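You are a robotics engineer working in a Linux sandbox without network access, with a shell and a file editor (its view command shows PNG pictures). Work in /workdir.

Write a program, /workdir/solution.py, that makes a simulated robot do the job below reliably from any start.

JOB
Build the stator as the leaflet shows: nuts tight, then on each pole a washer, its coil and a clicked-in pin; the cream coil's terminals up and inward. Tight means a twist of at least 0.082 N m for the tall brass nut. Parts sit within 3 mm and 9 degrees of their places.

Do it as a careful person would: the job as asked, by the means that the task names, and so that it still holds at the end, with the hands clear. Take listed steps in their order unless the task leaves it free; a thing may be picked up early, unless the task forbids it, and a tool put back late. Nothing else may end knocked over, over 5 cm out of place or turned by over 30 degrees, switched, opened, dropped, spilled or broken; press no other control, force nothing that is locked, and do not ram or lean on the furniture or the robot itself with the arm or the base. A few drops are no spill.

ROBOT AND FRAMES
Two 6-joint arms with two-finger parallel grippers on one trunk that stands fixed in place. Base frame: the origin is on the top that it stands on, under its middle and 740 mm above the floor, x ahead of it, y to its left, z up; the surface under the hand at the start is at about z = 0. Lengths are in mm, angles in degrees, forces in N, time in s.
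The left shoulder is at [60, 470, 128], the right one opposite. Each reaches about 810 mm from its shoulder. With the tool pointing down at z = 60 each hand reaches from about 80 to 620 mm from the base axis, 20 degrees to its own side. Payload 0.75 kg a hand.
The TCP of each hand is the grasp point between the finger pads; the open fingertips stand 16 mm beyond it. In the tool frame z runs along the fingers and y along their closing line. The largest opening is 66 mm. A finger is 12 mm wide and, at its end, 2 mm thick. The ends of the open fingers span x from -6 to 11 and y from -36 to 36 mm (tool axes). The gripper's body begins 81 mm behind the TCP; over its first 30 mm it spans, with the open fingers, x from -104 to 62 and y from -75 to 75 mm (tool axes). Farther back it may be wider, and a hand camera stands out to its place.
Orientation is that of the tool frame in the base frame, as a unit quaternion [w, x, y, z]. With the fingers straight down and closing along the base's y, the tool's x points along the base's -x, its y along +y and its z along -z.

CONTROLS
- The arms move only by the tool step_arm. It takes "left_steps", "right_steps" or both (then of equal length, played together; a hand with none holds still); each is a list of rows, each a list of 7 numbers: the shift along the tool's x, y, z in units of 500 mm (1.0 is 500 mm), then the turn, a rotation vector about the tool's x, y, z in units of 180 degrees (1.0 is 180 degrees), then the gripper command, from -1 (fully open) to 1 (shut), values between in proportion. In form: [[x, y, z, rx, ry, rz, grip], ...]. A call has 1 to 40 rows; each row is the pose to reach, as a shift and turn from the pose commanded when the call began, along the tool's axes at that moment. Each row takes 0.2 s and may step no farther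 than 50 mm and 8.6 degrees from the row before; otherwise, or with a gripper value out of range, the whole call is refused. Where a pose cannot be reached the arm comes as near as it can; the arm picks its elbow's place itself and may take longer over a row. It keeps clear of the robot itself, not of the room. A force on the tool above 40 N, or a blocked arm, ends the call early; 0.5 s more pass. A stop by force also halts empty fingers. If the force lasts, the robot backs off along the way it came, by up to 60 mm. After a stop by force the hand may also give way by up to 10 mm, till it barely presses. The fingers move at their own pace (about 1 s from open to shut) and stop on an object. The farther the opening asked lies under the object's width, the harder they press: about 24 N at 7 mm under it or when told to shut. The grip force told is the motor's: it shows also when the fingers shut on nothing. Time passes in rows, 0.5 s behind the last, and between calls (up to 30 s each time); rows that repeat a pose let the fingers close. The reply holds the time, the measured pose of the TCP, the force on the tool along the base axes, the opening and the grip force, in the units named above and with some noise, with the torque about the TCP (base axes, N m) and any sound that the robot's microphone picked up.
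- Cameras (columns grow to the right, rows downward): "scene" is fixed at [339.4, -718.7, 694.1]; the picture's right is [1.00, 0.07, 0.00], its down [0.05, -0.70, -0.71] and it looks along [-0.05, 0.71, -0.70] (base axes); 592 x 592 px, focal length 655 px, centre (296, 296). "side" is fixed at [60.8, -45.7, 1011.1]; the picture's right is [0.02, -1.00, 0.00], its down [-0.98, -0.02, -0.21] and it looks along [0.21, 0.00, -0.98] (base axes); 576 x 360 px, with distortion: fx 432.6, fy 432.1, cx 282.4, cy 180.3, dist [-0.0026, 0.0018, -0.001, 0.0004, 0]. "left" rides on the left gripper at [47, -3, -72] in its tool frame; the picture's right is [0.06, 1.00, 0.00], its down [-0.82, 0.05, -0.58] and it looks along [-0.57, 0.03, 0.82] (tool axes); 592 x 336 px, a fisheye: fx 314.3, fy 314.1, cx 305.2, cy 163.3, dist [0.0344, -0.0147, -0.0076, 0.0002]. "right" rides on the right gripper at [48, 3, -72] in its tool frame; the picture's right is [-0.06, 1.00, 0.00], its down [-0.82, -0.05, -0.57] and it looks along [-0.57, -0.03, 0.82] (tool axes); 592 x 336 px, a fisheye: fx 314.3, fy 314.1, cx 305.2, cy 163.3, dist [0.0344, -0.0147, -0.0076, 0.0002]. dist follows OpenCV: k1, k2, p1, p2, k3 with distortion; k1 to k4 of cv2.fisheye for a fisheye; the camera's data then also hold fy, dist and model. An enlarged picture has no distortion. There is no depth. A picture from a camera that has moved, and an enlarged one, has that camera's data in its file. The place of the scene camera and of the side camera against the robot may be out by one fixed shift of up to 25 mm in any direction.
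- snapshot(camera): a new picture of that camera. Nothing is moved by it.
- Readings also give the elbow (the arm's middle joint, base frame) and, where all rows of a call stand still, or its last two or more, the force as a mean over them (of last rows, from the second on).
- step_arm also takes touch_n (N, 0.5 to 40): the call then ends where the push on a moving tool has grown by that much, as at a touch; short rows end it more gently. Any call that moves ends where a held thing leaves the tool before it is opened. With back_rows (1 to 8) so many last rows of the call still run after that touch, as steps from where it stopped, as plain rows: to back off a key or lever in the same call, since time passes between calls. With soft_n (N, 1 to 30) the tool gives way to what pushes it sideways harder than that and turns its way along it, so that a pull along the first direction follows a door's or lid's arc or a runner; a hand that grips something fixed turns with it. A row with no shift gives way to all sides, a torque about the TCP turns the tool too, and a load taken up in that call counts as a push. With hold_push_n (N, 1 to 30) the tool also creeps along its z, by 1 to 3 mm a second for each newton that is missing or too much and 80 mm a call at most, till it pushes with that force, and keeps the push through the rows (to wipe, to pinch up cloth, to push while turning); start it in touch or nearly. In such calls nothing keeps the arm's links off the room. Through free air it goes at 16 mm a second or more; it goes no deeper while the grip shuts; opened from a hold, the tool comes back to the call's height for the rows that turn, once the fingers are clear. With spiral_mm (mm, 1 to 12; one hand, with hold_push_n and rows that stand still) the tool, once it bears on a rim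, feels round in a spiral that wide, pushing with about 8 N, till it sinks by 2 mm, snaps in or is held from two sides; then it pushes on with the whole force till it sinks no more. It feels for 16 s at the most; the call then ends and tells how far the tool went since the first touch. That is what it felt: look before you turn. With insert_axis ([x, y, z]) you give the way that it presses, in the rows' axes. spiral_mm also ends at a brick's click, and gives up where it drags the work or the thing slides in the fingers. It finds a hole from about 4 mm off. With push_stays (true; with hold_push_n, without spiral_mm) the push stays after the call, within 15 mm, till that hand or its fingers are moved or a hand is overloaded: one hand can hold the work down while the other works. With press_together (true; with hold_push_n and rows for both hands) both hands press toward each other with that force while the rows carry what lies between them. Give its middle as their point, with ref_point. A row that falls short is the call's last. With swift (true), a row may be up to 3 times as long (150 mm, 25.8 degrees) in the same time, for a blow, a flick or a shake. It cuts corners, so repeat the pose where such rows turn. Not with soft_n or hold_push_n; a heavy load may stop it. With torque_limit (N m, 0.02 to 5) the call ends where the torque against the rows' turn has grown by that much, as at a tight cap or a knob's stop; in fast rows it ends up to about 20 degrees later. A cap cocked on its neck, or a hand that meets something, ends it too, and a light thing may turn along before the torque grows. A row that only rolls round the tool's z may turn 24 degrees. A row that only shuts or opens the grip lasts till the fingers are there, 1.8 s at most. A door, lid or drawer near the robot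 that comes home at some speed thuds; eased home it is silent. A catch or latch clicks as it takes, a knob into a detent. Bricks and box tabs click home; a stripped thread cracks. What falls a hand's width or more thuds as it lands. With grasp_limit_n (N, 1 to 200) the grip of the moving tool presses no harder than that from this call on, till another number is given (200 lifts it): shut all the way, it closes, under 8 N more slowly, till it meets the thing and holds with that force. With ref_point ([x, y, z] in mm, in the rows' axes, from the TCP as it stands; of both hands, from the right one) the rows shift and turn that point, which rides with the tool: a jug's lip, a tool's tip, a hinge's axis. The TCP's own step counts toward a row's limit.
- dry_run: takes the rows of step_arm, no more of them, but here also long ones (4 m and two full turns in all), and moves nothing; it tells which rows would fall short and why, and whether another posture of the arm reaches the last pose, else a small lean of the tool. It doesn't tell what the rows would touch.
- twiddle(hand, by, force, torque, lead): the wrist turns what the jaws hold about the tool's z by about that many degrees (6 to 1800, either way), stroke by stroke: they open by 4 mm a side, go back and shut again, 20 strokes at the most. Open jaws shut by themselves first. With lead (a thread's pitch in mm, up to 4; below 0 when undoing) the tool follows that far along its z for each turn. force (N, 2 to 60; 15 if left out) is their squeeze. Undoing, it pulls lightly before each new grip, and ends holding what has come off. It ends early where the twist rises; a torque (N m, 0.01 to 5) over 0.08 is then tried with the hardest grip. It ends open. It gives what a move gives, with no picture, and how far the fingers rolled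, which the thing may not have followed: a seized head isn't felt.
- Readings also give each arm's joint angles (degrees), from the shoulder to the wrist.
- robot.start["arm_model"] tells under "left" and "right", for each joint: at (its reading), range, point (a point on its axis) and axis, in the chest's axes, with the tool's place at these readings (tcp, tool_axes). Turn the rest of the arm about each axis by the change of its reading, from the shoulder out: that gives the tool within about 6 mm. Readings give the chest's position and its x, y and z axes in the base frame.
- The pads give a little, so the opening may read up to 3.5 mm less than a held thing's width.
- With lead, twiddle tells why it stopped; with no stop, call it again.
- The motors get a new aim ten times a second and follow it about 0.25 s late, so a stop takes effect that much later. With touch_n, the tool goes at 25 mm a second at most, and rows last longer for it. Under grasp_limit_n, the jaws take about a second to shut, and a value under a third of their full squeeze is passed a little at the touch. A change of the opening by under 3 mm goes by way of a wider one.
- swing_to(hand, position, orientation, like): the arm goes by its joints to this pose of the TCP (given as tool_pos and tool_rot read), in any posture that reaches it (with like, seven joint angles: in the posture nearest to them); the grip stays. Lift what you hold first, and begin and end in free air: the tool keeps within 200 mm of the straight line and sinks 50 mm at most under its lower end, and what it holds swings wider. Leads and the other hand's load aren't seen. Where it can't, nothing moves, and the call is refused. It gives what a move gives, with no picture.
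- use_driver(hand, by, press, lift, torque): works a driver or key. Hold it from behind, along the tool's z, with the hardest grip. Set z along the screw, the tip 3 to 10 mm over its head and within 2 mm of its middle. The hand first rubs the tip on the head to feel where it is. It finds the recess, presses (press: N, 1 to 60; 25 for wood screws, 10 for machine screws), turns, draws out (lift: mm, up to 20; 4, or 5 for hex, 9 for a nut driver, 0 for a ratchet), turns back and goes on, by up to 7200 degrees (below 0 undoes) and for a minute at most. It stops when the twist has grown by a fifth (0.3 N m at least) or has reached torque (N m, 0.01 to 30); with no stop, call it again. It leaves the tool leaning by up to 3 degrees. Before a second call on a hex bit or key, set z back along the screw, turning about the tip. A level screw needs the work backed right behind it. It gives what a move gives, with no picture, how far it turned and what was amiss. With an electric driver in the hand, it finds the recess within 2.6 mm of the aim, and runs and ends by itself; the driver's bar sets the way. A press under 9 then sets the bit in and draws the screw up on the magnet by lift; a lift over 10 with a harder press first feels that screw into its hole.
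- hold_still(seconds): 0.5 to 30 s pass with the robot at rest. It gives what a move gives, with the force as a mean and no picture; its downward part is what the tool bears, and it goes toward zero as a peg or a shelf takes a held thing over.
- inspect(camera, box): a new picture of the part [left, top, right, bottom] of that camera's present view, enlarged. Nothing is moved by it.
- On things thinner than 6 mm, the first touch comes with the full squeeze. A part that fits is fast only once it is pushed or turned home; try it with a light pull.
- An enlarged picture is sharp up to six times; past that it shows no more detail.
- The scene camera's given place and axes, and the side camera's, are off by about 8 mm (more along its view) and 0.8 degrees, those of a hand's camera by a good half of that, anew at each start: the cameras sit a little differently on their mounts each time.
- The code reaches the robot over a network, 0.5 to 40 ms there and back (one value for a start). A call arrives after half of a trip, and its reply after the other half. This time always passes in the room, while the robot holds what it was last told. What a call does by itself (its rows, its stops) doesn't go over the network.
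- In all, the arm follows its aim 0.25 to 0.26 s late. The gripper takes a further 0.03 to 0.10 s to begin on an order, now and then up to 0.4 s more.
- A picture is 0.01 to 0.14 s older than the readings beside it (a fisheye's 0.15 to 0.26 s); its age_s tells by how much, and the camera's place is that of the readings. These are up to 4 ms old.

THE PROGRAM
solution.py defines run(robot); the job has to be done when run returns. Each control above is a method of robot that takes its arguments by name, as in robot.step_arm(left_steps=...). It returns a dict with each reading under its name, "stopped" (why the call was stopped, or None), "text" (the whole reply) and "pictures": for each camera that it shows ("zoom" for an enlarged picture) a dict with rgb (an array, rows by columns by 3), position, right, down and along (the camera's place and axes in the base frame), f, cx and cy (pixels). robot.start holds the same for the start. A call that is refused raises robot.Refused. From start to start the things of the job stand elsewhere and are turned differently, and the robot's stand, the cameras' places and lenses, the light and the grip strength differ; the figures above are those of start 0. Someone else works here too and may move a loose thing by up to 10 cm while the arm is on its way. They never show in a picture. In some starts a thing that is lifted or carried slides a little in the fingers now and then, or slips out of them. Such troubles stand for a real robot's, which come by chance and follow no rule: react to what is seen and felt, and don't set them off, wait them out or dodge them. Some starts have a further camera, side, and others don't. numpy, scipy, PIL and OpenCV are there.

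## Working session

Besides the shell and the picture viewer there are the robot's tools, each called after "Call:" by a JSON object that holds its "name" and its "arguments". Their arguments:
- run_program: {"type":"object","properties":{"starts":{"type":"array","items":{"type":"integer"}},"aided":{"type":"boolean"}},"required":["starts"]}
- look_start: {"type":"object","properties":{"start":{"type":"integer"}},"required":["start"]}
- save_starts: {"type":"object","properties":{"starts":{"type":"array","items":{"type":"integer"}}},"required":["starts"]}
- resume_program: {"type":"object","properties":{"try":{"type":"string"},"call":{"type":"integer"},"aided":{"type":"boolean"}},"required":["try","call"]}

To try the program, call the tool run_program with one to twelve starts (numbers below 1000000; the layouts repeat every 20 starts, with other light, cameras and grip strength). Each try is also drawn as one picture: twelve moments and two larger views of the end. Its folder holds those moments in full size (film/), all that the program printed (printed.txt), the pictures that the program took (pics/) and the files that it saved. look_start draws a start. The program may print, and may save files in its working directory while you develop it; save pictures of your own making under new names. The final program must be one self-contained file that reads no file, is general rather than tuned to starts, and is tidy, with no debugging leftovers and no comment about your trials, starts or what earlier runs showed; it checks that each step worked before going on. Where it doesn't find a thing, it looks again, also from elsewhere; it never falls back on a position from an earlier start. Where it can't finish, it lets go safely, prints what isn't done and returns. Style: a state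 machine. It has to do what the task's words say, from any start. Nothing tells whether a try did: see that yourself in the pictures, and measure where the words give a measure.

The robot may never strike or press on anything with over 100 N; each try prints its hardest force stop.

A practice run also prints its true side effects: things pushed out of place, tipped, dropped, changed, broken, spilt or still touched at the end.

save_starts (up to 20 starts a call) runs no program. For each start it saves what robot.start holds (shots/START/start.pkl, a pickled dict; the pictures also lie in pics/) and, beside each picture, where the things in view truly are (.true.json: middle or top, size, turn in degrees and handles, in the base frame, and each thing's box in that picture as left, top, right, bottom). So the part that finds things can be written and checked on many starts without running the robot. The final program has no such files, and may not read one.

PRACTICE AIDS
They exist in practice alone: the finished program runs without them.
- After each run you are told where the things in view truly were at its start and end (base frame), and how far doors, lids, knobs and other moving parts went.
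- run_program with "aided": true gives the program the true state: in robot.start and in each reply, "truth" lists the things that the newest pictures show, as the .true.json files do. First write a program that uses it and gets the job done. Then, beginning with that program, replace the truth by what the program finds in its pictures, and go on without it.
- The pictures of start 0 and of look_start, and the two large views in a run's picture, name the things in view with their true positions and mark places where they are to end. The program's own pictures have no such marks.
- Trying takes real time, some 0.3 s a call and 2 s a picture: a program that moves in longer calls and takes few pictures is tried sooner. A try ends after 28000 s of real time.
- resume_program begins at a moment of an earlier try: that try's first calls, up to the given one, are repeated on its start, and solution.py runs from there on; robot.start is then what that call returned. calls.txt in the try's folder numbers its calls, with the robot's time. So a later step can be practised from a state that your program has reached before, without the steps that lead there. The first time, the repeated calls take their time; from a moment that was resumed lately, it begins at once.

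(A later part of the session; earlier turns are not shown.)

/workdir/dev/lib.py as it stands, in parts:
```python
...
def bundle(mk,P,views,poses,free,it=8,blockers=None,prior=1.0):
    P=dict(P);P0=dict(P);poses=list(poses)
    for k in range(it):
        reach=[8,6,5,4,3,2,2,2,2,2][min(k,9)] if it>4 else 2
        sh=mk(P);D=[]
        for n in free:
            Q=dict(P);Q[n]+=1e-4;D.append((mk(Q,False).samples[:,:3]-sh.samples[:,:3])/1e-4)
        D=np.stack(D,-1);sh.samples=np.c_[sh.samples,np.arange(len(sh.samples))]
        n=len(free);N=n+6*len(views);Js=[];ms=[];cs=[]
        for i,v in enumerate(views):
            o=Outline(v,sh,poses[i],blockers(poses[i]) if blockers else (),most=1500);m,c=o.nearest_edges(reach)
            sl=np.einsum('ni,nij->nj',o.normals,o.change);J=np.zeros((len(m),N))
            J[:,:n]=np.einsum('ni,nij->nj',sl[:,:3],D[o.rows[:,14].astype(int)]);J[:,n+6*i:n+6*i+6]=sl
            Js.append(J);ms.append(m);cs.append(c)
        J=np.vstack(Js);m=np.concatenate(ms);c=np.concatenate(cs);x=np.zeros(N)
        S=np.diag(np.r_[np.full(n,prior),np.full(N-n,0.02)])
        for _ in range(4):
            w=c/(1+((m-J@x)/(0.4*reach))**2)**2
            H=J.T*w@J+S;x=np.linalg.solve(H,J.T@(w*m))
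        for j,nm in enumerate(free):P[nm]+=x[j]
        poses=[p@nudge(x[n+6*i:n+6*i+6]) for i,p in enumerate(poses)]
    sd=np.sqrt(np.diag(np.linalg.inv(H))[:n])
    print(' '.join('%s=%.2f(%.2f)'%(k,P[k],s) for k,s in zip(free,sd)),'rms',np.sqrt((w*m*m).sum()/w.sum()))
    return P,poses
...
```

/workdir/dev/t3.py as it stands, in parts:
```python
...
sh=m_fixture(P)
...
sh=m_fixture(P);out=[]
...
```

View /workdir/start0/pics/000_scene.png

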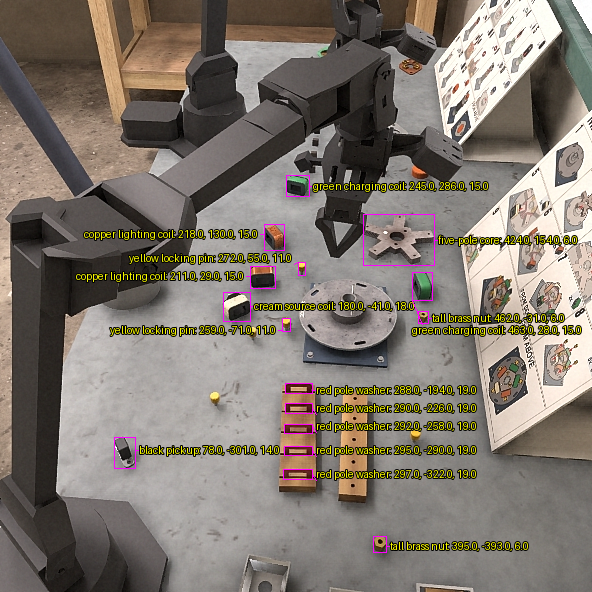

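```bash
cd /workdir; cat dev/exp_base.py dev/kin0.py dev/t1.py dev/t2.py dev/t3.py dev/an_fric.py; ls runs/005_start0 runs/002_start0/pics runs/006_start0 runs/003_start0 runs/004_start0 pics
```

```text
import numpy as np, cv2, pickle, time, os
from scipy.spatial.transform import Rotation as Rot
np.set_printoptions(precision=2, suppress=True, linewidth=200)
def q2R(q): return Rot.from_quat([q[1],q[2],q[3],q[0]]).as_matrix()
def R2q(R): return [float(v) for v in np.roll(Rot.from_matrix(R).as_quat(),1)]
def rv(v): return Rot.from_rotvec(np.radians(v)).as_matrix()
DOWN=np.diag([-1.,1,-1])
class Arm:
    def __init__(s,robot,side):
        s.r=robot;s.side=side;s.last=robot.start;s.g=-1
        s.p,s.R=s.pose()
    def pose(s): return np.array(s.last[s.side+'_tool_pos']),q2R(s.last[s.side+'_tool_rot'])
    def swing(s,p,R,**k):
        s.last=s.r.swing_to(hand=s.side,position=[float(v) for v in p],orientation=R2q(R),**k); s.p=np.array(p,float);s.R=R
        return s.last
    def row(s,p,R,g):
        return [float(v) for v in np.r_[s.R.T@(p-s.p)/500,Rot.from_matrix(s.R.T@R).as_rotvec()/np.pi,g]]
    def go(s,p=None,R=None,g=None,step=30,n=None,hold=0,**k):
        p=s.p if p is None else np.array(p,float); R=s.R if R is None else R
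        if g is not None: s.g=g
        w=Rot.from_matrix(R@s.R.T).as_rotvec()
        n=n or int(max(1,np.ceil(np.linalg.norm(p-s.p)/step),np.ceil(np.degrees(np.linalg.norm(w))/8)))
        rows=[s.row(s.p+(p-s.p)*i/n,Rot.from_rotvec(w*i/n).as_matrix()@s.R,s.g) for i in range(1,n+1)]
        rows+=[rows[-1]]*hold
        s.last=s.r.step_arm(**{s.side+'_steps':rows},**k); s.p=p;s.R=R
        return s.last
    def show(s,tag=''):
        p,R=s.pose();l=s.last
        print(tag,'t',l['time'],'cmd',s.p,'err',p-s.p,'rot',np.degrees(Rot.from_matrix(R@s.R.T).as_rotvec()),'F',l[s.side+'_force'],'J',l[s.side+'_joint angles'],'w',l[s.side+'_grip_width'],l['stopped'] or '')
LOG=[]
def pic(robot,arm,name,box=None,cam=None):
    cam=cam or arm.side
    r=robot.snapshot(camera=cam) if box is None else robot.inspect(camera=cam,box=box)
    p=r['pictures'][cam if box is None else 'zoom']
    cv2.imwrite(name+'.png',p['rgb'][:,:,::-1])
    pickle.dump(dict(pic=p,last={k:v for k,v in arm.last.items() if k!='pictures'},truth=r.get('truth'),cmd=(arm.p,arm.R),side=arm.side),open(name+'.pkl','wb'))
    return p
class Kin:
    IDX=[0,1,3,4,5,6]
    def __init__(s,start,side):
        m=start['arm_model'][side];I=s.IDX
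        s.at=np.array(m['at'])[I];s.lim=np.array(m['range'])[I]
        s.pt=np.array(m['point'])[I]+np.array(start['chest position'])
        s.ax=np.array(m['axis'])[I];s.ax/=np.linalg.norm(s.ax,axis=1)[:,None]
        s.tcp=np.array(m['tcp'])+np.array(start['chest position'])
        s.R0=Rot.from_matrix(np.array(m['tool_axes']).T).as_matrix()
    def fk(s,q,jac=False):
        R=np.eye(3);t=np.zeros(3);A=[];P=[]
        for i in range(6):
            A.append(R@s.ax[i]);P.append(R@s.pt[i]+t)
            Ri=cv2.Rodrigues(s.ax[i]*np.radians(q[i]-s.at[i]))[0]
            t=t+R@(s.pt[i]-Ri@s.pt[i]);R=R@Ri
        p=R@s.tcp+t;R=R@s.R0
        if not jac: return p,R
        A=np.array(A);P=np.array(P)
        return p,R,np.vstack([np.cross(A,p-P).T*np.pi/180,A.T])
    def ik(s,p,R,q):
        q=np.array(q,float)
        for _ in range(60):
            p1,R1,J=s.fk(q,True)
            e=np.r_[p-p1,np.degrees(cv2.Rodrigues(R@R1.T)[0].ravel())]
            if np.abs(e).max()<1e-3:break
            d=np.linalg.solve(J.T@J+1e-4*np.eye(6),J.T@e)
            q+=d*min(1,10/np.abs(d).max())
        return q
def yawR(a,tilt=0,lean=0): return rv([0,0,a])@DOWN@rv([0,tilt,0])@rv([lean,0,0])
def proj(p,X):
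    v=(np.array(X,float)-p['position'])@np.array([p['right'],p['down'],p['along']]).T
    if p.get('model')=='fisheye':
        r=np.hypot(v[0],v[1]);th=np.arctan2(r,v[2]);k=p['dist'];td=th*(1+k[0]*th**2+k[1]*th**4+k[2]*th**6+k[3]*th**8)
        return np.array([p['cx']+p['f']*td*v[0]/r,p['cy']+p['fy']*td*v[1]/r])
    return np.array([p['cx']+p['f']*v[0]/v[2],p['cy']+p['f']*v[1]/v[2]])
def zoomat(robot,arm,name,X,rad):
    c=dict(robot.start['pictures'][arm.side]);p0=np.array(robot.start[arm.side+'_tool_pos']);R0=q2R(robot.start[arm.side+'_tool_rot'])
    p,R=arm.pose();M=R@R0.T
    c['position']=p+M@(c['position']-p0)
    for k in('right','down','along'):c[k]=M@c[k]
    u=proj(c,X);h=min(168,max(50,c['f']*rad/np.linalg.norm(np.array(X)-c['position'])))
    u=np.clip(u,[h,h],[592-h,336-h])
    return pic(robot,arm,name,[int(u[0]-h),int(u[1]-h),int(u[0]+h),int(u[1]+h)])
def view(arm,X,yaw,tilt,d,off=20):
    R=yawR(yaw,tilt);a=np.radians(off)
    arm.swing(np.array(X)-R@(np.array([48,0,-72])+d*np.array([-np.sin(a),0,np.cos(a)]))+[0,0,6],R)
exec(open('/workdir/dev/lib.py').read())
R='runs/005_start0/'
out=[]
def cal(mk,P,names,world,free,yaws=(0,),reach=30,blockers=None):
    V=[load(R+n) for n in names]
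    for v in V: darkmask(v)
    sh=mk(P);F=[locate(v,sh,w,reach,yaws) for v,w in zip(V,world if isinstance(world,list) else [world]*len(V))]
    P,T=bundle(mk,P,V,[f.pose for f in F],free.split(),blockers=blockers);sh=mk(P)
    for v,t in zip(V,T): out.append(draw(v,[(sh,t)],v.name))
    return P,T,V
cal(m_core,P_core,['r0','r1','r2','r3'],shift(424,154,6)@turn(z=-24),'hw ap c c2 t Rc Rp rp Rs rs ast Rd rd')
cal(m_nut,P_nut,['n0','n1'],shift(395,-393,6)@turn(z=136),'h Ri',(0,30))
cal(m_pin,P_pin,['p0','p1'],shift(259,-71,10),'H c c2 r L t t2')
cal(m_pickup,P_pickup,['k0','k1','k2','k3'],shift(78,-301,0)@turn(z=36),'fx fr ft bx by br e Rh yh H Rn zn')
mont(out,'pics/a.png',4,480);out=[]
cal(m_coil,P_coil,['g0','g1','g2','o0','o1'],[shift(245,286,15)@turn(z=74)]*3+[shift(218,130,15)@turn(z=35)]*2,'hz r by bz hx t e wy wz wr')
cal(m_coil,P_coil,['c0','c1','c2','c3','c4','c5'],shift(180,-41,15)@turn(z=-53),'hz r by bz hx t e wy wz wr')
mont(out,'pics/b.png',4,480)
exec(open('/workdir/dev/lib.py').read())
R='runs/005_start0/'
out=[]
for n,b in (('g0',(40,130,450,540)),('g1',(100,110,540,550)),('c4',(100,130,460,490)),('c1',(130,70,560,500)),('o1',(90,130,500,540)),('w1',(80,60,520,500))):
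    im=cv2.imread(R+n+'.png')[b[1]:b[3],b[0]:b[2]];im=cv2.resize(im,(640,640),interpolation=cv2.INTER_CUBIC)
    out.append((255*(im/255.)**0.5).astype(np.uint8))
mont(out,'pics/a.png',3)
out=[]
V=[load(R+n) for n in ('f0','f3','f4','f5','f6','f7')]+[load('runs/006_start1/dith0'),load('runs/006_start4/dith0')]
for v in V: darkmask(v)
sh=m_fixture(P_fixture)
F=[locate(v,sh,shift(355,-35,0),50,(-8,0,8)) for v in V]
for v,f in zip(V,F): out.append(draw(v,[(sh,f.pose)],v.name));print(gap(EYE,v.pose@f.pose),f.quality)
mont(out,'pics/b.png',4,480)
exec(open('/workdir/dev/lib.py').read())
import json
from scipy.optimize import least_squares
R='runs/005_start0/'
def loadpng(f):
    d=json.load(open(f+'.json'));d['rgb']=cv2.imread(f+'.png')[:,:,::-1];v=View(d);v.name=os.path.basename(f);return v
V=[load(R+n) for n in ('f0','f3','f4')]+[loadpng('runs/002_start0/pics/005_zoom')]
O=[dict(s2=(341,42),S2=(154,73),s1=(404,210),S1=(145,245),D=(256,318),d=(311,311),T=(216,236),t=(319,222),h=(263,207),bmm=(86,84),bmp=(422,29),bpm=(147,288),cmm=(61,63)),
dict(s2=(356,84),S2=(144,117),S1=(155,255),D=(267,307),d=(320,303),T=(227,289),t=(329,279),h=(272,259),bmm=(65,104),bmp=(455,41),cmm=(33,77)),
dict(S2=(342,48),S1=(136,134),s2=(443,163),D=(166,251),d=(212,269),T=(252,248),t=(319,282),h=(298,243),bpm=(59,126)),
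dict(s2=(127,156),S2=(111,337),s1=(367,117),S1=(361,414),d=(514,214),D=(516,284),t=(328,117),T=(324,216),h=(302,181),bmm=(103,470),bpm=(467,493),cmm=(67,503),cpm=(503,531),cmp=(108,106),cpp=(495,127))]
P=dict(P_fixture,bo=60,zbo=10,bo2=60);names='zp a1 a2 rs zh zs xd yd zd hb hb2 bo bo2 zbo rst'.split()
def pts(P):
    pol=lambda r,a,z:[r*np.cos(a*RAD),r*np.sin(a*RAD),z]
    d=dict(s1=pol(P['rs'],P['a1'],P['zp']),S1=pol(P['rs'],-P['a1'],P['zp']),s2=pol(P['rs'],P['a2'],P['zp']),S2=pol(P['rs'],-P['a2'],P['zp']),d=[P['xd'],P['yd'],P['zd']],D=[P['xd'],-P['yd'],P['zd']],t=pol(P['rst'],72,P['zs']),T=pol(P['rst'],-72,P['zs']),h=[0,0,P['zh']])
    for a,x in(('m',-1),('p',1)):
        for b,y in(('m',-1),('p',1)):
            d['b'+a+b]=[x*P['bo'],y*P['bo2'],P['zbo']];d['c'+a+b]=[x*P['hb'],y*P['hb2'],P['tb']]
    return d
T0=[inv(v.pose)@shift(355,-40,0)@turn(z=5) for v in V]
def res(x):
    Q=dict(P,**dict(zip(names,x)));d=pts(Q);r=[]
    for i,(v,o) in enumerate(zip(V,O)):
        T=T0[i]@nudge(x[len(names)+6*i:][:6]);r+=[(v.project(carry(T,[d[k] for k in o]))-np.array(list(o.values()))).ravel()]
    r.append([(Q["rst"]-21.5)*30]);return np.concatenate(r)
s=least_squares(res,np.r_[[P[n] for n in names],np.zeros(24)]);print(dict(zip(names,s.x.round(1).tolist())),s.fun.std())
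P.update(zip(names,s.x));T=[T0[i]@nudge(s.x[len(names)+6*i:][:6]) for i in range(4)]
k=P['rs']/69;P.update(R=78*k,Rb=27*k,zb=P['zp']+15,Rh=12.4,Rt=11,Ri=9,sl=8)
for v in V[:3]:darkmask(v)
free='R tp a1 a2 rs sw sl Rb zb Rh zh Rt Ri zs xd yd zd hb hb2 tb rst'.split()
P,T=bundle(m_fixture,P,V,T,[f for f in free if f!='rs'],10)
sh=m_fixture(P)
V2=[load(R+n) for n in ('f5','f6','f7')]+[load('runs/006_start1/dith0'),load('runs/006_start4/dith0')]
for v in V2: darkmask(v)
T+=[locate(v,sh,shift(355,-35,0),50,(-8,0,6)).pose for v in V2];V+=V2
P,T=bundle(m_fixture,P,V,T,[f for f in free if f!='rs']+'cp ch Rs cs Rd cd'.split(),8)
sh=m_fixture(P);out=[]
for v,f in zip(V,T): out.append(draw(v,[(sh,f)],v.name));print(gap(EYE,v.pose@f))
mont(out,'pics/b.png',3);print({k:round(float(v),2) for k,v in P.items()})
exec(open('dev/exp_base.py').read());exec(open('dev/kin0.py').read())
import sys
def refine(K,l,side='right'):
    q=np.array(l[side+'_joint angles'])[K.IDX];p,R,J=K.fk(q,True)
    e=np.r_[np.array(l[side+'_tool_pos'])-p,np.degrees(Rot.from_matrix(q2R(l[side+'_tool_rot'])@R.T).as_rotvec())]
    W=np.r_[[1/.1]*3,[1/.05]*3]
    A=J*W[:,None];d=np.linalg.solve(A.T@A+np.eye(6)/.03**2,A.T@(e*W))
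    return q+d,e
H=300;img=np.full((H*4,1800,3),255,np.uint8)
for si,s in enumerate((0,1,4,10)):
    st=pickle.load(open(f'runs/006_start{s}/start.pkl','rb'));K=Kin(st,'right')
    log=pickle.load(open(f'runs/006_start{s}/log.pkl','rb'))
    Q=np.array([refine(K,l)[0] for t,c,l in log]);E=np.array([refine(K,l)[1] for t,c,l in log]);C=np.array([c for t,c,l in log]);T=np.array([t for t,c,l in log])
    print(s,'fk err',E.mean(0),E.std(0))
    for t in('uni1','uni-1','dith1','dith2'):
        m=T==t;P=np.array([np.array(l['right_tool_pos'])-K.fk(c)[0] for tt,c,l in log if tt==t])
        print('  ',t,(Q-C)[m].mean(0),(Q-C)[m].std(0),'xyz',P.mean(0),P.std(0))
    for j in range(6):
        x=(C[:44,j]-C[0,j]);y=Q[:44,j]-C[0,j];x0=x.mean()
        pts=np.c_[150+300*j+(x-x0)*45,si*H+150-(y-x0)*45].astype(int)
        cv2.line(img,(300*j,si*H+300),(300*j+300,si*H),(200,200,200))
        cv2.polylines(img,[pts],False,(255,0,0))
        for p in pts:cv2.circle(img,tuple(p),2,(0,0,255))
cv2.imwrite('pics/a.png',img)
pics:
a.png
ab.png
b.png
c.png
leaf.png
m0.png
m12.png
m18.png
m6.png

runs/002_start0/pics:
000_left.json
000_left.png
000_right.json
000_right.png
000_scene.json
000_scene.png
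000_side.json
000_side.png
001_zoom.json
001_zoom.png
002_zoom.json
002_zoom.png
003_zoom.json
003_zoom.png
004_zoom.json
004_zoom.png
005_zoom.json
005_zoom.png
006_zoom.json
006_zoom.png
007_zoom.json
007_zoom.png
008_zoom.json
008_zoom.png
009_zoom.json
009_zoom.png
010_zoom.json
010_zoom.png

runs/003_start0:
a.png
b.png
calls.txt
film
film.png
l0.png
l1.png
l2.png
l3.png
l4.png
l5.png
l6.png
l7.png
l8.png
pics
printed.txt
solution.py

runs/004_start0:
calls.txt
film
film.png
pics
printed.txt
s0.pkl
s0.png
s1.pkl
s1.png
s2.pkl
s2.png
solution.py

runs/005_start0:
c0.pkl
c0.png
c1.pkl
c1.png
c2.pkl
c2.png
c3.pkl
c3.png
c4.pkl
c4.png
c5.pkl
c5.png
calls.txt
f0.pkl
f0.png
f3.pkl
f3.png
f4.pkl
f4.png
f5.pkl
f5.png
f6.pkl
f6.png
f7.pkl
f7.png
film
film.png
g0.pkl
g0.png
g1.pkl
g1.png
g2.pkl
g2.png
k0.pkl
k0.png
k1.pkl
k1.png
k2.pkl
k2.png
k3.pkl
k3.png
n0.pkl
n0.png
n1.pkl
n1.png
o0.pkl
o0.png
o1.pkl
o1.png
p0.pkl
p0.png
p1.pkl
p1.png
pics
printed.txt
r0.pkl
r0.png
r1.pkl
r1.png
r2.pkl
r2.png
r3.pkl
r3.png
solution.py
w0.pkl
w0.png
w1.pkl
w1.png
w2.pkl
w2.png
w3.pkl
w3.png

runs/006_start0:
calls.txt
dith0.pkl
dith0.png
dith1.pkl
dith1.png
film
film.png
fing0.pkl
fing0.png
fing1.pkl
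fing1.png
fing2.pkl
fing2.png
fing3.pkl
fing3.png
log.pkl
pics
printed.txt
ramp0.pkl
ramp0.png
ramp2.pkl
ramp2.png
solution.py
start.pkl
uni0_0.pkl
uni0_0.png
uni0_1.pkl
uni0_1.png
uni2_0.pkl
uni2_0.png
uni2_1.pkl
uni2_1.png
```

```bash
cd /workdir; cat dev/exp_geo.py; cat dev/mont.py
```

```text
import numpy as np, cv2, pickle, time, os
from scipy.spatial.transform import Rotation as Rot
np.set_printoptions(precision=2, suppress=True, linewidth=200)
def q2R(q): return Rot.from_quat([q[1],q[2],q[3],q[0]]).as_matrix()
def R2q(R): return [float(v) for v in np.roll(Rot.from_matrix(R).as_quat(),1)]
def rv(v): return Rot.from_rotvec(np.radians(v)).as_matrix()
DOWN=np.diag([-1.,1,-1])
class Arm:
    def __init__(s,robot,side):
        s.r=robot;s.side=side;s.last=robot.start;s.g=-1
        s.p,s.R=s.pose()
    def pose(s): return np.array(s.last[s.side+'_tool_pos']),q2R(s.last[s.side+'_tool_rot'])
    def swing(s,p,R,**k):
        s.last=s.r.swing_to(hand=s.side,position=[float(v) for v in p],orientation=R2q(R),**k); s.p=np.array(p,float);s.R=R
        return s.last
    def row(s,p,R,g):
        return [float(v) for v in np.r_[s.R.T@(p-s.p)/500,Rot.from_matrix(s.R.T@R).as_rotvec()/np.pi,g]]
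    def go(s,p=None,R=None,g=None,step=30,n=None,hold=0,**k):
        p=s.p if p is None else np.array(p,float); R=s.R if R is None else R
        if g is not None: s.g=g
        w=Rot.from_matrix(R@s.R.T).as_rotvec()
        n=n or int(max(1,np.ceil(np.linalg.norm(p-s.p)/step),np.ceil(np.degrees(np.linalg.norm(w))/8)))
        rows=[s.row(s.p+(p-s.p)*i/n,Rot.from_rotvec(w*i/n).as_matrix()@s.R,s.g) for i in range(1,n+1)]
        rows+=[rows[-1]]*hold
        s.last=s.r.step_arm(**{s.side+'_steps':rows},**k); s.p=p;s.R=R
        return s.last
    def show(s,tag=''):
        p,R=s.pose();l=s.last
        print(tag,'t',l['time'],'cmd',s.p,'err',p-s.p,'rot',np.degrees(Rot.from_matrix(R@s.R.T).as_rotvec()),'F',l[s.side+'_force'],'J',l[s.side+'_joint angles'],'w',l[s.side+'_grip_width'],l['stopped'] or '')
LOG=[]
def pic(robot,arm,name,box=None,cam=None):
    cam=cam or arm.side
    r=robot.snapshot(camera=cam) if box is None else robot.inspect(camera=cam,box=box)
    p=r['pictures'][cam if box is None else 'zoom']
    cv2.imwrite(name+'.png',p['rgb'][:,:,::-1])
    pickle.dump(dict(pic=p,last={k:v for k,v in arm.last.items() if k!='pictures'},truth=r.get('truth'),cmd=(arm.p,arm.R),side=arm.side),open(name+'.pkl','wb'))
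    return p
class Kin:
    IDX=[0,1,3,4,5,6]
    def __init__(s,start,side):
        m=start['arm_model'][side];I=s.IDX
        s.at=np.array(m['at'])[I];s.lim=np.array(m['range'])[I]
        s.pt=np.array(m['point'])[I]+np.array(start['chest position'])
        s.ax=np.array(m['axis'])[I];s.ax/=np.linalg.norm(s.ax,axis=1)[:,None]
        s.tcp=np.array(m['tcp'])+np.array(start['chest position'])
        s.R0=Rot.from_matrix(np.array(m['tool_axes']).T).as_matrix()
    def fk(s,q,jac=False):
        R=np.eye(3);t=np.zeros(3);A=[];P=[]
        for i in range(6):
            A.append(R@s.ax[i]);P.append(R@s.pt[i]+t)
            Ri=cv2.Rodrigues(s.ax[i]*np.radians(q[i]-s.at[i]))[0]
            t=t+R@(s.pt[i]-Ri@s.pt[i]);R=R@Ri
        p=R@s.tcp+t;R=R@s.R0
        if not jac: return p,R
        A=np.array(A);P=np.array(P)
        return p,R,np.vstack([np.cross(A,p-P).T*np.pi/180,A.T])
    def ik(s,p,R,q):
        q=np.array(q,float)
        for _ in range(60):
            p1,R1,J=s.fk(q,True)
            e=np.r_[p-p1,np.degrees(cv2.Rodrigues(R@R1.T)[0].ravel())]
            if np.abs(e).max()<1e-3:break
            d=np.linalg.solve(J.T@J+1e-4*np.eye(6),J.T@e)
            q+=d*min(1,10/np.abs(d).max())
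        return q
def yawR(a,tilt=0,lean=0): return rv([0,0,a])@DOWN@rv([0,tilt,0])@rv([lean,0,0])
def proj(p,X):
    v=(np.array(X,float)-p['position'])@np.array([p['right'],p['down'],p['along']]).T
    if p.get('model')=='fisheye':
        r=np.hypot(v[0],v[1]);th=np.arctan2(r,v[2]);k=p['dist'];td=th*(1+k[0]*th**2+k[1]*th**4+k[2]*th**6+k[3]*th**8)
        return np.array([p['cx']+p['f']*td*v[0]/r,p['cy']+p['fy']*td*v[1]/r])
    return np.array([p['cx']+p['f']*v[0]/v[2],p['cy']+p['f']*v[1]/v[2]])
def zoomat(robot,arm,name,X,rad):
    c=dict(robot.start['pictures'][arm.side]);p0=np.array(robot.start[arm.side+'_tool_pos']);R0=q2R(robot.start[arm.side+'_tool_rot'])
    p,R=arm.pose();M=R@R0.T
    c['position']=p+M@(c['position']-p0)
    for k in('right','down','along'):c[k]=M@c[k]
    u=proj(c,X);h=min(168,max(50,c['f']*rad/np.linalg.norm(np.array(X)-c['position'])))
    u=np.clip(u,[h,h],[592-h,336-h])
    return pic(robot,arm,name,[int(u[0]-h),int(u[1]-h),int(u[0]+h),int(u[1]+h)])
def view(arm,X,yaw,tilt,d,off=20):
    R=yawR(yaw,tilt);a=np.radians(off)
    arm.swing(np.array(X)-R@(np.array([48,0,-72])+d*np.array([-np.sin(a),0,np.cos(a)]))+[0,0,6],R)
def run(robot):
    L=Arm(robot,'left');A=Arm(robot,'right')
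    L.swing([250,330,250],DOWN)
    F=np.array([355,-35,35])
    def tv(arm,name,X,yaw,tilt,d,rad,off=22):
        try:
            view(arm,X,yaw,tilt,d,off); zoomat(robot,arm,name,X,rad)
        except robot.Refused as e: print(name,str(e)[:100])
    tv(A,'f0',F,0,0,230,110)
    tv(A,'f1',F,60,20,230,110)
    tv(A,'f2',F,120,20,230,110)
    tv(A,'f3',F,0,-25,230,110)
    tv(A,'f4',F,60,-35,230,110)
    tv(A,'f5',F,60,-35,150,50)
    tv(A,'f6',F,-60,0,150,50)
    tv(A,'f7',F,60,10,150,50)
    W=[297,-322,19]
    A.swing([250,-250,200],DOWN)
    tv(A,'w0',W,94,-25,150,30)
    tv(A,'w1',W,94,-40,150,30)
    tv(A,'w2',W,4,0,150,30)
    tv(A,'w3',W,50,-20,150,30)
    N=[395,-393,6]
    tv(A,'n0',N,0,10,130,20);tv(A,'n1',N,0,-35,150,20)
    A.swing([250,-250,200],DOWN)
    P=[78,-301,14]
    tv(A,'k0',P,36,0,150,30);tv(A,'k1',P,126,0,150,30);tv(A,'k2',P,-144,0,150,30);tv(A,'k3',P,-54,0,150,30)
    A.swing([250,-250,200],DOWN)
    C=[180,-41,18]
    tv(A,'c0',C,127,-30,150,35);tv(A,'c1',C,37,-30,150,35);tv(A,'c2',C,-53,0,150,35);tv(A,'c3',C,80,10,150,35)
    tv(A,'p0',[259,-71,11],90,-35,160,20);tv(A,'p1',[259,-71,11],30,0,150,20)
    A.swing([250,-300,250],DOWN)
    K=[424,154,6]
    tv(L,'r0',K,0,0,200,75);tv(L,'r1',K,-50,20,200,75);tv(L,'r2',K,-50,-30,200,75);tv(L,'r3',K,-110,-20,170,50)
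    G=[245,286,15]
    tv(L,'g0',G,-106,-30,150,30);tv(L,'g1',G,-16,-20,150,30);tv(L,'g2',G,-60,10,150,30)
    G=[218,130,15]
    tv(L,'o0',G,35,0,150,30);tv(L,'o1',G,-145,-30,150,30)
    tv(L,'c4',C,-53,-35,150,35);tv(L,'c5',C,-100,-35,150,35)
import sys,cv2,numpy as np,os
def mont(files,out,cols=3,size=None,labels=True):
    ims=[]
    for f in files:
        im=cv2.imread(f) if isinstance(f,str) else f
        if im is None: continue
        if size: im=cv2.resize(im,(size,int(im.shape[0]*size/im.shape[1])),interpolation=cv2.INTER_AREA)
        if labels and isinstance(f,str): cv2.putText(im,os.path.basename(f)[:-4],(4,18),0,0.6,(0,255,255),2)
        ims.append(im)
    h=max(i.shape[0] for i in ims);w=max(i.shape[1] for i in ims)
    M=np.zeros((h*((len(ims)+cols-1)//cols),w*min(cols,len(ims)),3),np.uint8)
    for k,i in enumerate(ims): M[k//cols*h:k//cols*h+i.shape[0],k%cols*w:k%cols*w+i.shape[1]]=i
    cv2.imwrite(out,M)
if __name__=='__main__':
    mont(sys.argv[4:],sys.argv[1],int(sys.argv[2]),int(sys.argv[3]) or None)
```

View /workdir/pics/leaf.png

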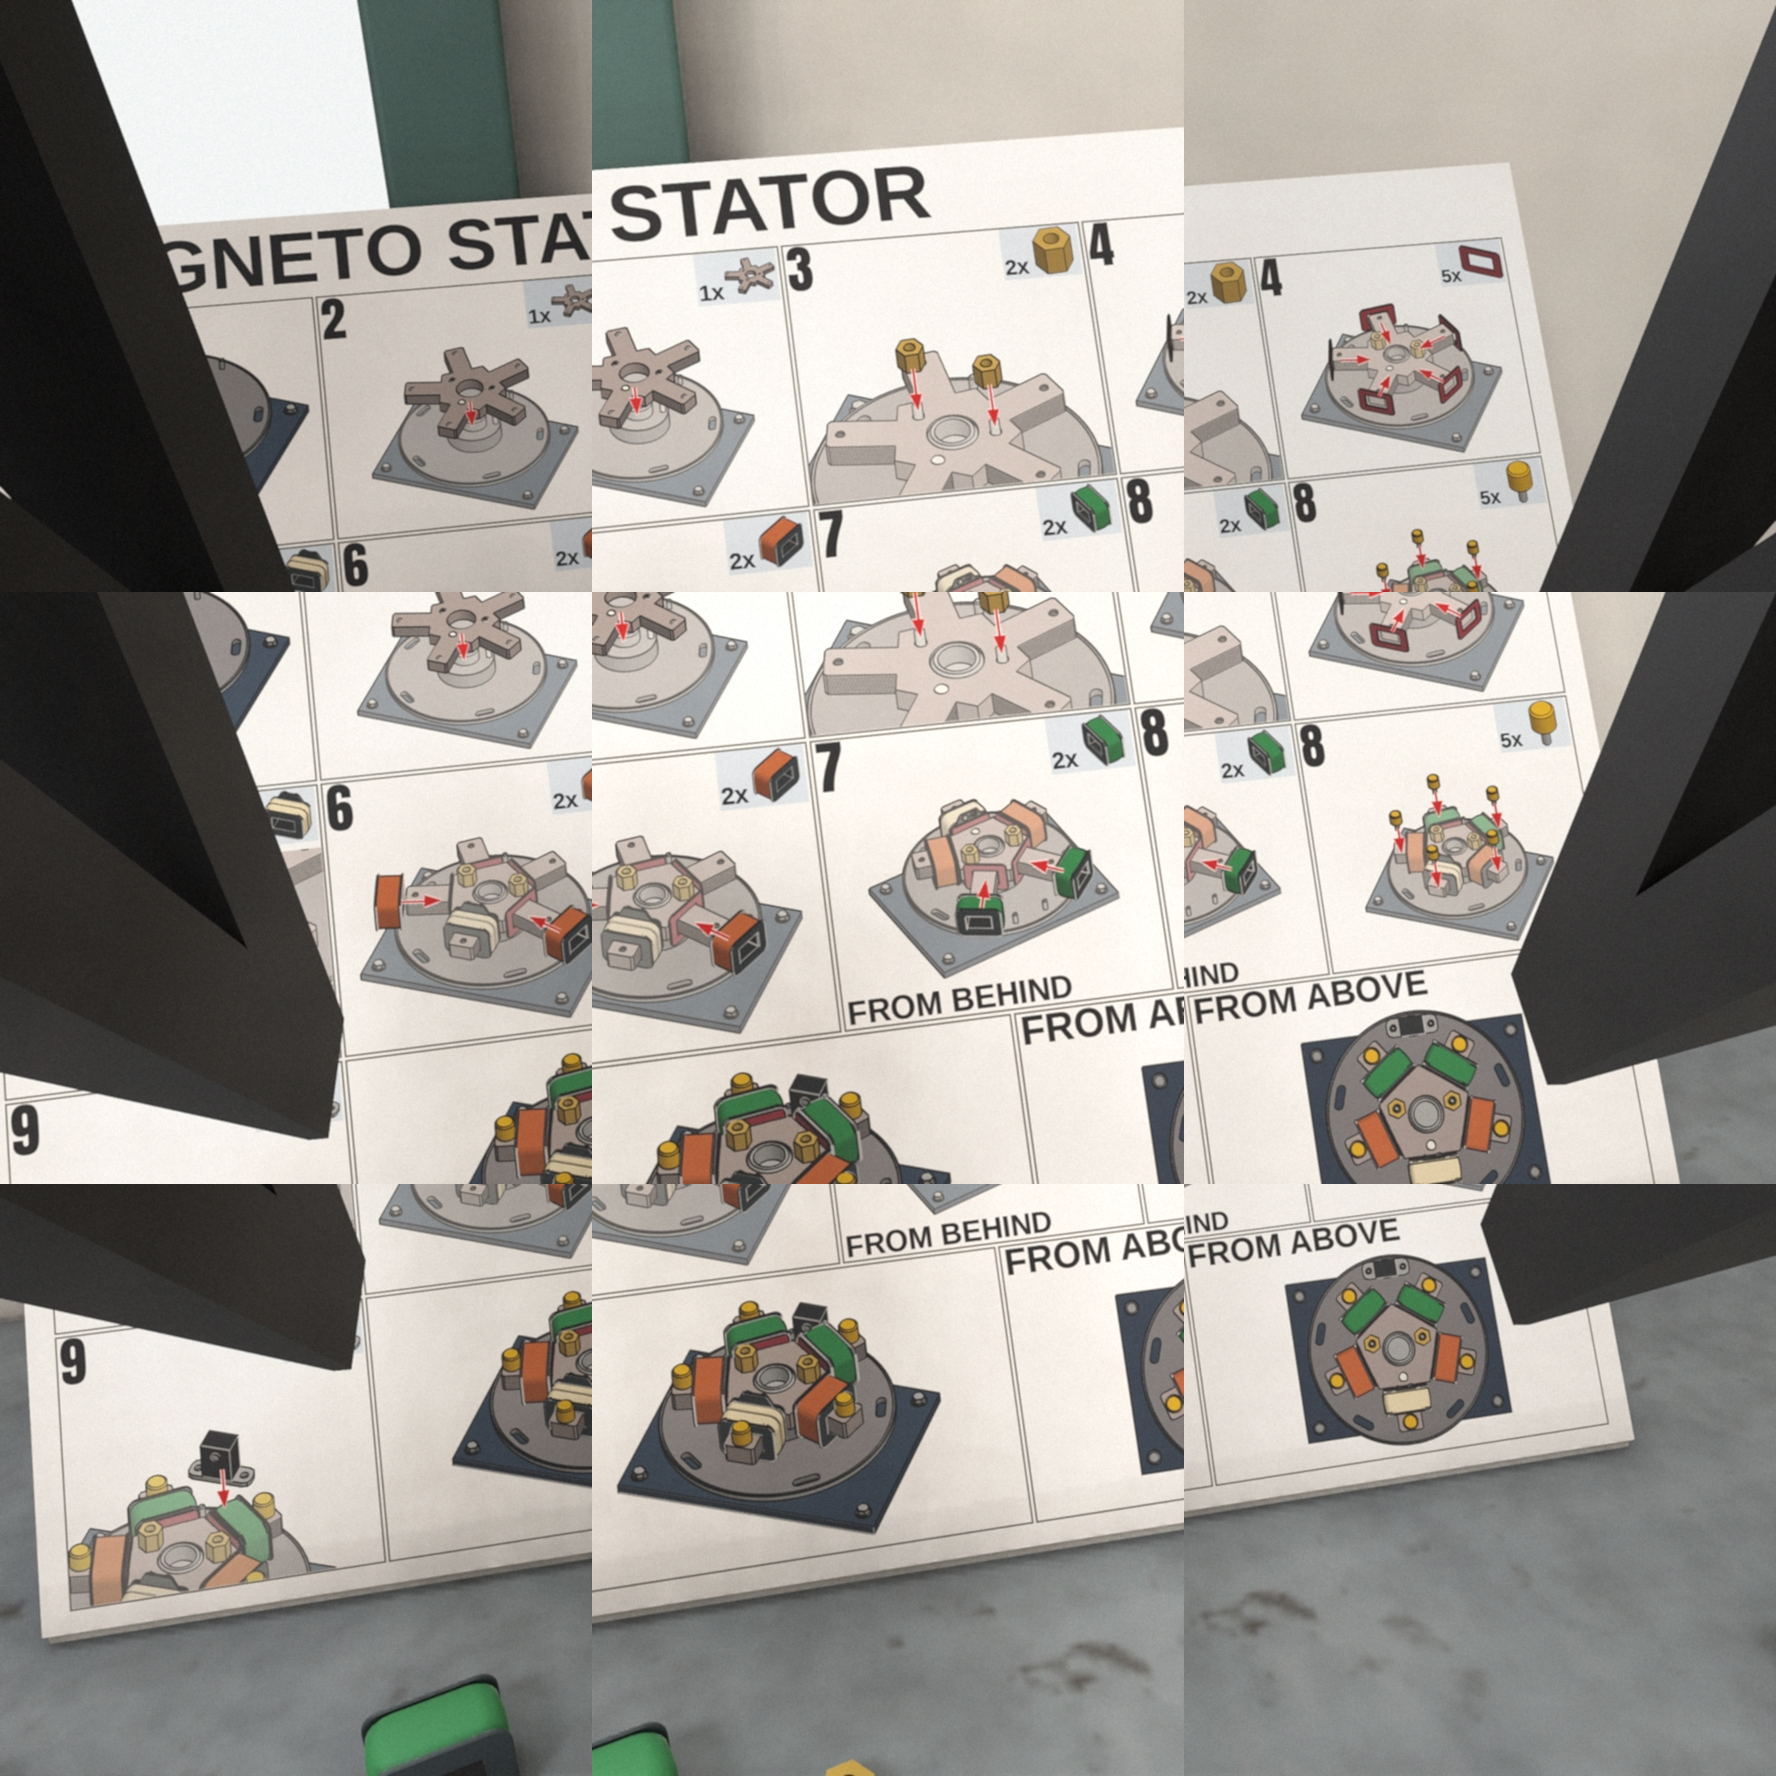

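```bash
cd /workdir; python3 - <<'E'
import re
s=open('dev/lib.py').read()
s=s.replace("Q=dict(P);Q[n]+=1e-4;D.append((mk(Q,False).samples[:,:3]-sh.samples[:,:3])/1e-4)",
"""for e in (1e-6,-1e-6,1e-8):
                Q=dict(P);Q[n]+=e;sq=mk(Q,False).samples
                if len(sq)==len(sh.samples): break
            dd=(sq[:,:3]-sh.samples[:,:3])/e;dd[np.abs(dd).max(1)>200]=0;D.append(dd)""")
open('dev/lib.py','w').write(s)
E
time python3 dev/t3.py
```

```text
{'zp': 27.4, 'a1': 72.0, 'a2': 144.0, 'rs': 63.6, 'zh': 56.4, 'zs': 63.5, 'xd': 62.5, 'yd': 14.0, 'zd': 34.9, 'hb': 60.4, 'hb2': 81.6, 'bo': 50.6, 'bo2': 72.4, 'zbo': 10.1, 'rst': 21.5} 0.6376731342954033
R=72.76(0.04) tp=4.39(0.05) a1=72.36(0.10) a2=144.15(0.07) sw=2.82(0.03) sl=8.23(0.06) Rb=26.09(0.03) zb=42.51(0.06) Rh=12.74(0.07) zh=56.04(0.06) Rt=11.13(0.04) Ri=8.92(0.04) zs=64.16(0.15) xd=62.45(0.09) yd=14.07(0.09) zd=32.66(0.28) hb=60.43(0.05) hb2=82.59(0.06) tb=6.15(0.11) rst=21.57(0.06) rms 0.3359747085794368
R=72.80(0.03) tp=3.47(0.05) a1=71.92(0.05) a2=143.95(0.06) sw=2.86(0.02) sl=8.34(0.04) Rb=26.11(0.02) zb=43.47(0.04) Rh=12.72(0.03) zh=57.03(0.04) Rt=11.13(0.02) Ri=8.99(0.02) zs=65.14(0.08) xd=62.62(0.06) yd=14.12(0.05) zd=33.73(0.27) hb=60.50(0.04) hb2=82.60(0.06) tb=7.11(0.09) rst=21.63(0.03) cp=0.01(0.02) ch=1.92(0.20) Rs=2.52(0.02) cs=1.07(0.04) Rd=2.01(0.04) cd=1.49(0.24) rms 0.2690873031889809
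[349.77 -44.09  -4.62  -0.42  -2.63   5.4 ]
[349.42 -42.65   6.23  -1.29  -3.68   6.47]
[349.08 -51.12  -1.98  -1.54  -4.74   6.06]
[367.01 -38.88 -38.05  -0.72  -0.17  -0.8 ]
[350.3  -49.12  -6.    -1.92  -3.62   6.03]
[346.98 -46.75  -1.13  -1.01  -2.77   5.24]
[353.75 -53.94  -1.03  -0.22  -1.5    5.65]
[348.69 -46.92  -7.16   1.28   2.    -4.15]
[346.34 -36.73  -2.52   2.7   -0.37  -3.4 ]
{'R': 72.8, 'zp': 27.43, 'tp': 3.47, 'cp': 0.01, 'a1': 71.92, 'a2': 143.95, 'sw': 2.86, 'sl': 8.34, 'rs': 63.58, 'Rb': 26.11, 'zb': 43.47, 'Rh': 12.72, 'zh': 57.03, 'ch': 1.92, 'Rt': 11.13, 'Ri': 8.99, 'ast': 72.0, 'rst': 21.63, 'Rs': 2.52, 'zs': 65.14, 'cs': 1.07, 'xd': 62.62, 'yd': 14.12, 'Rd': 2.01, 'zd': 33.73, 'cd': 1.49, 'hb': 60.5, 'hb2': 82.6, 'tb': 7.11, 'bo': 50.58, 'zbo': 10.11, 'bo2': 72.36}
real	0m5.434s
user	0m8.514s
sys	0m0.463s
```

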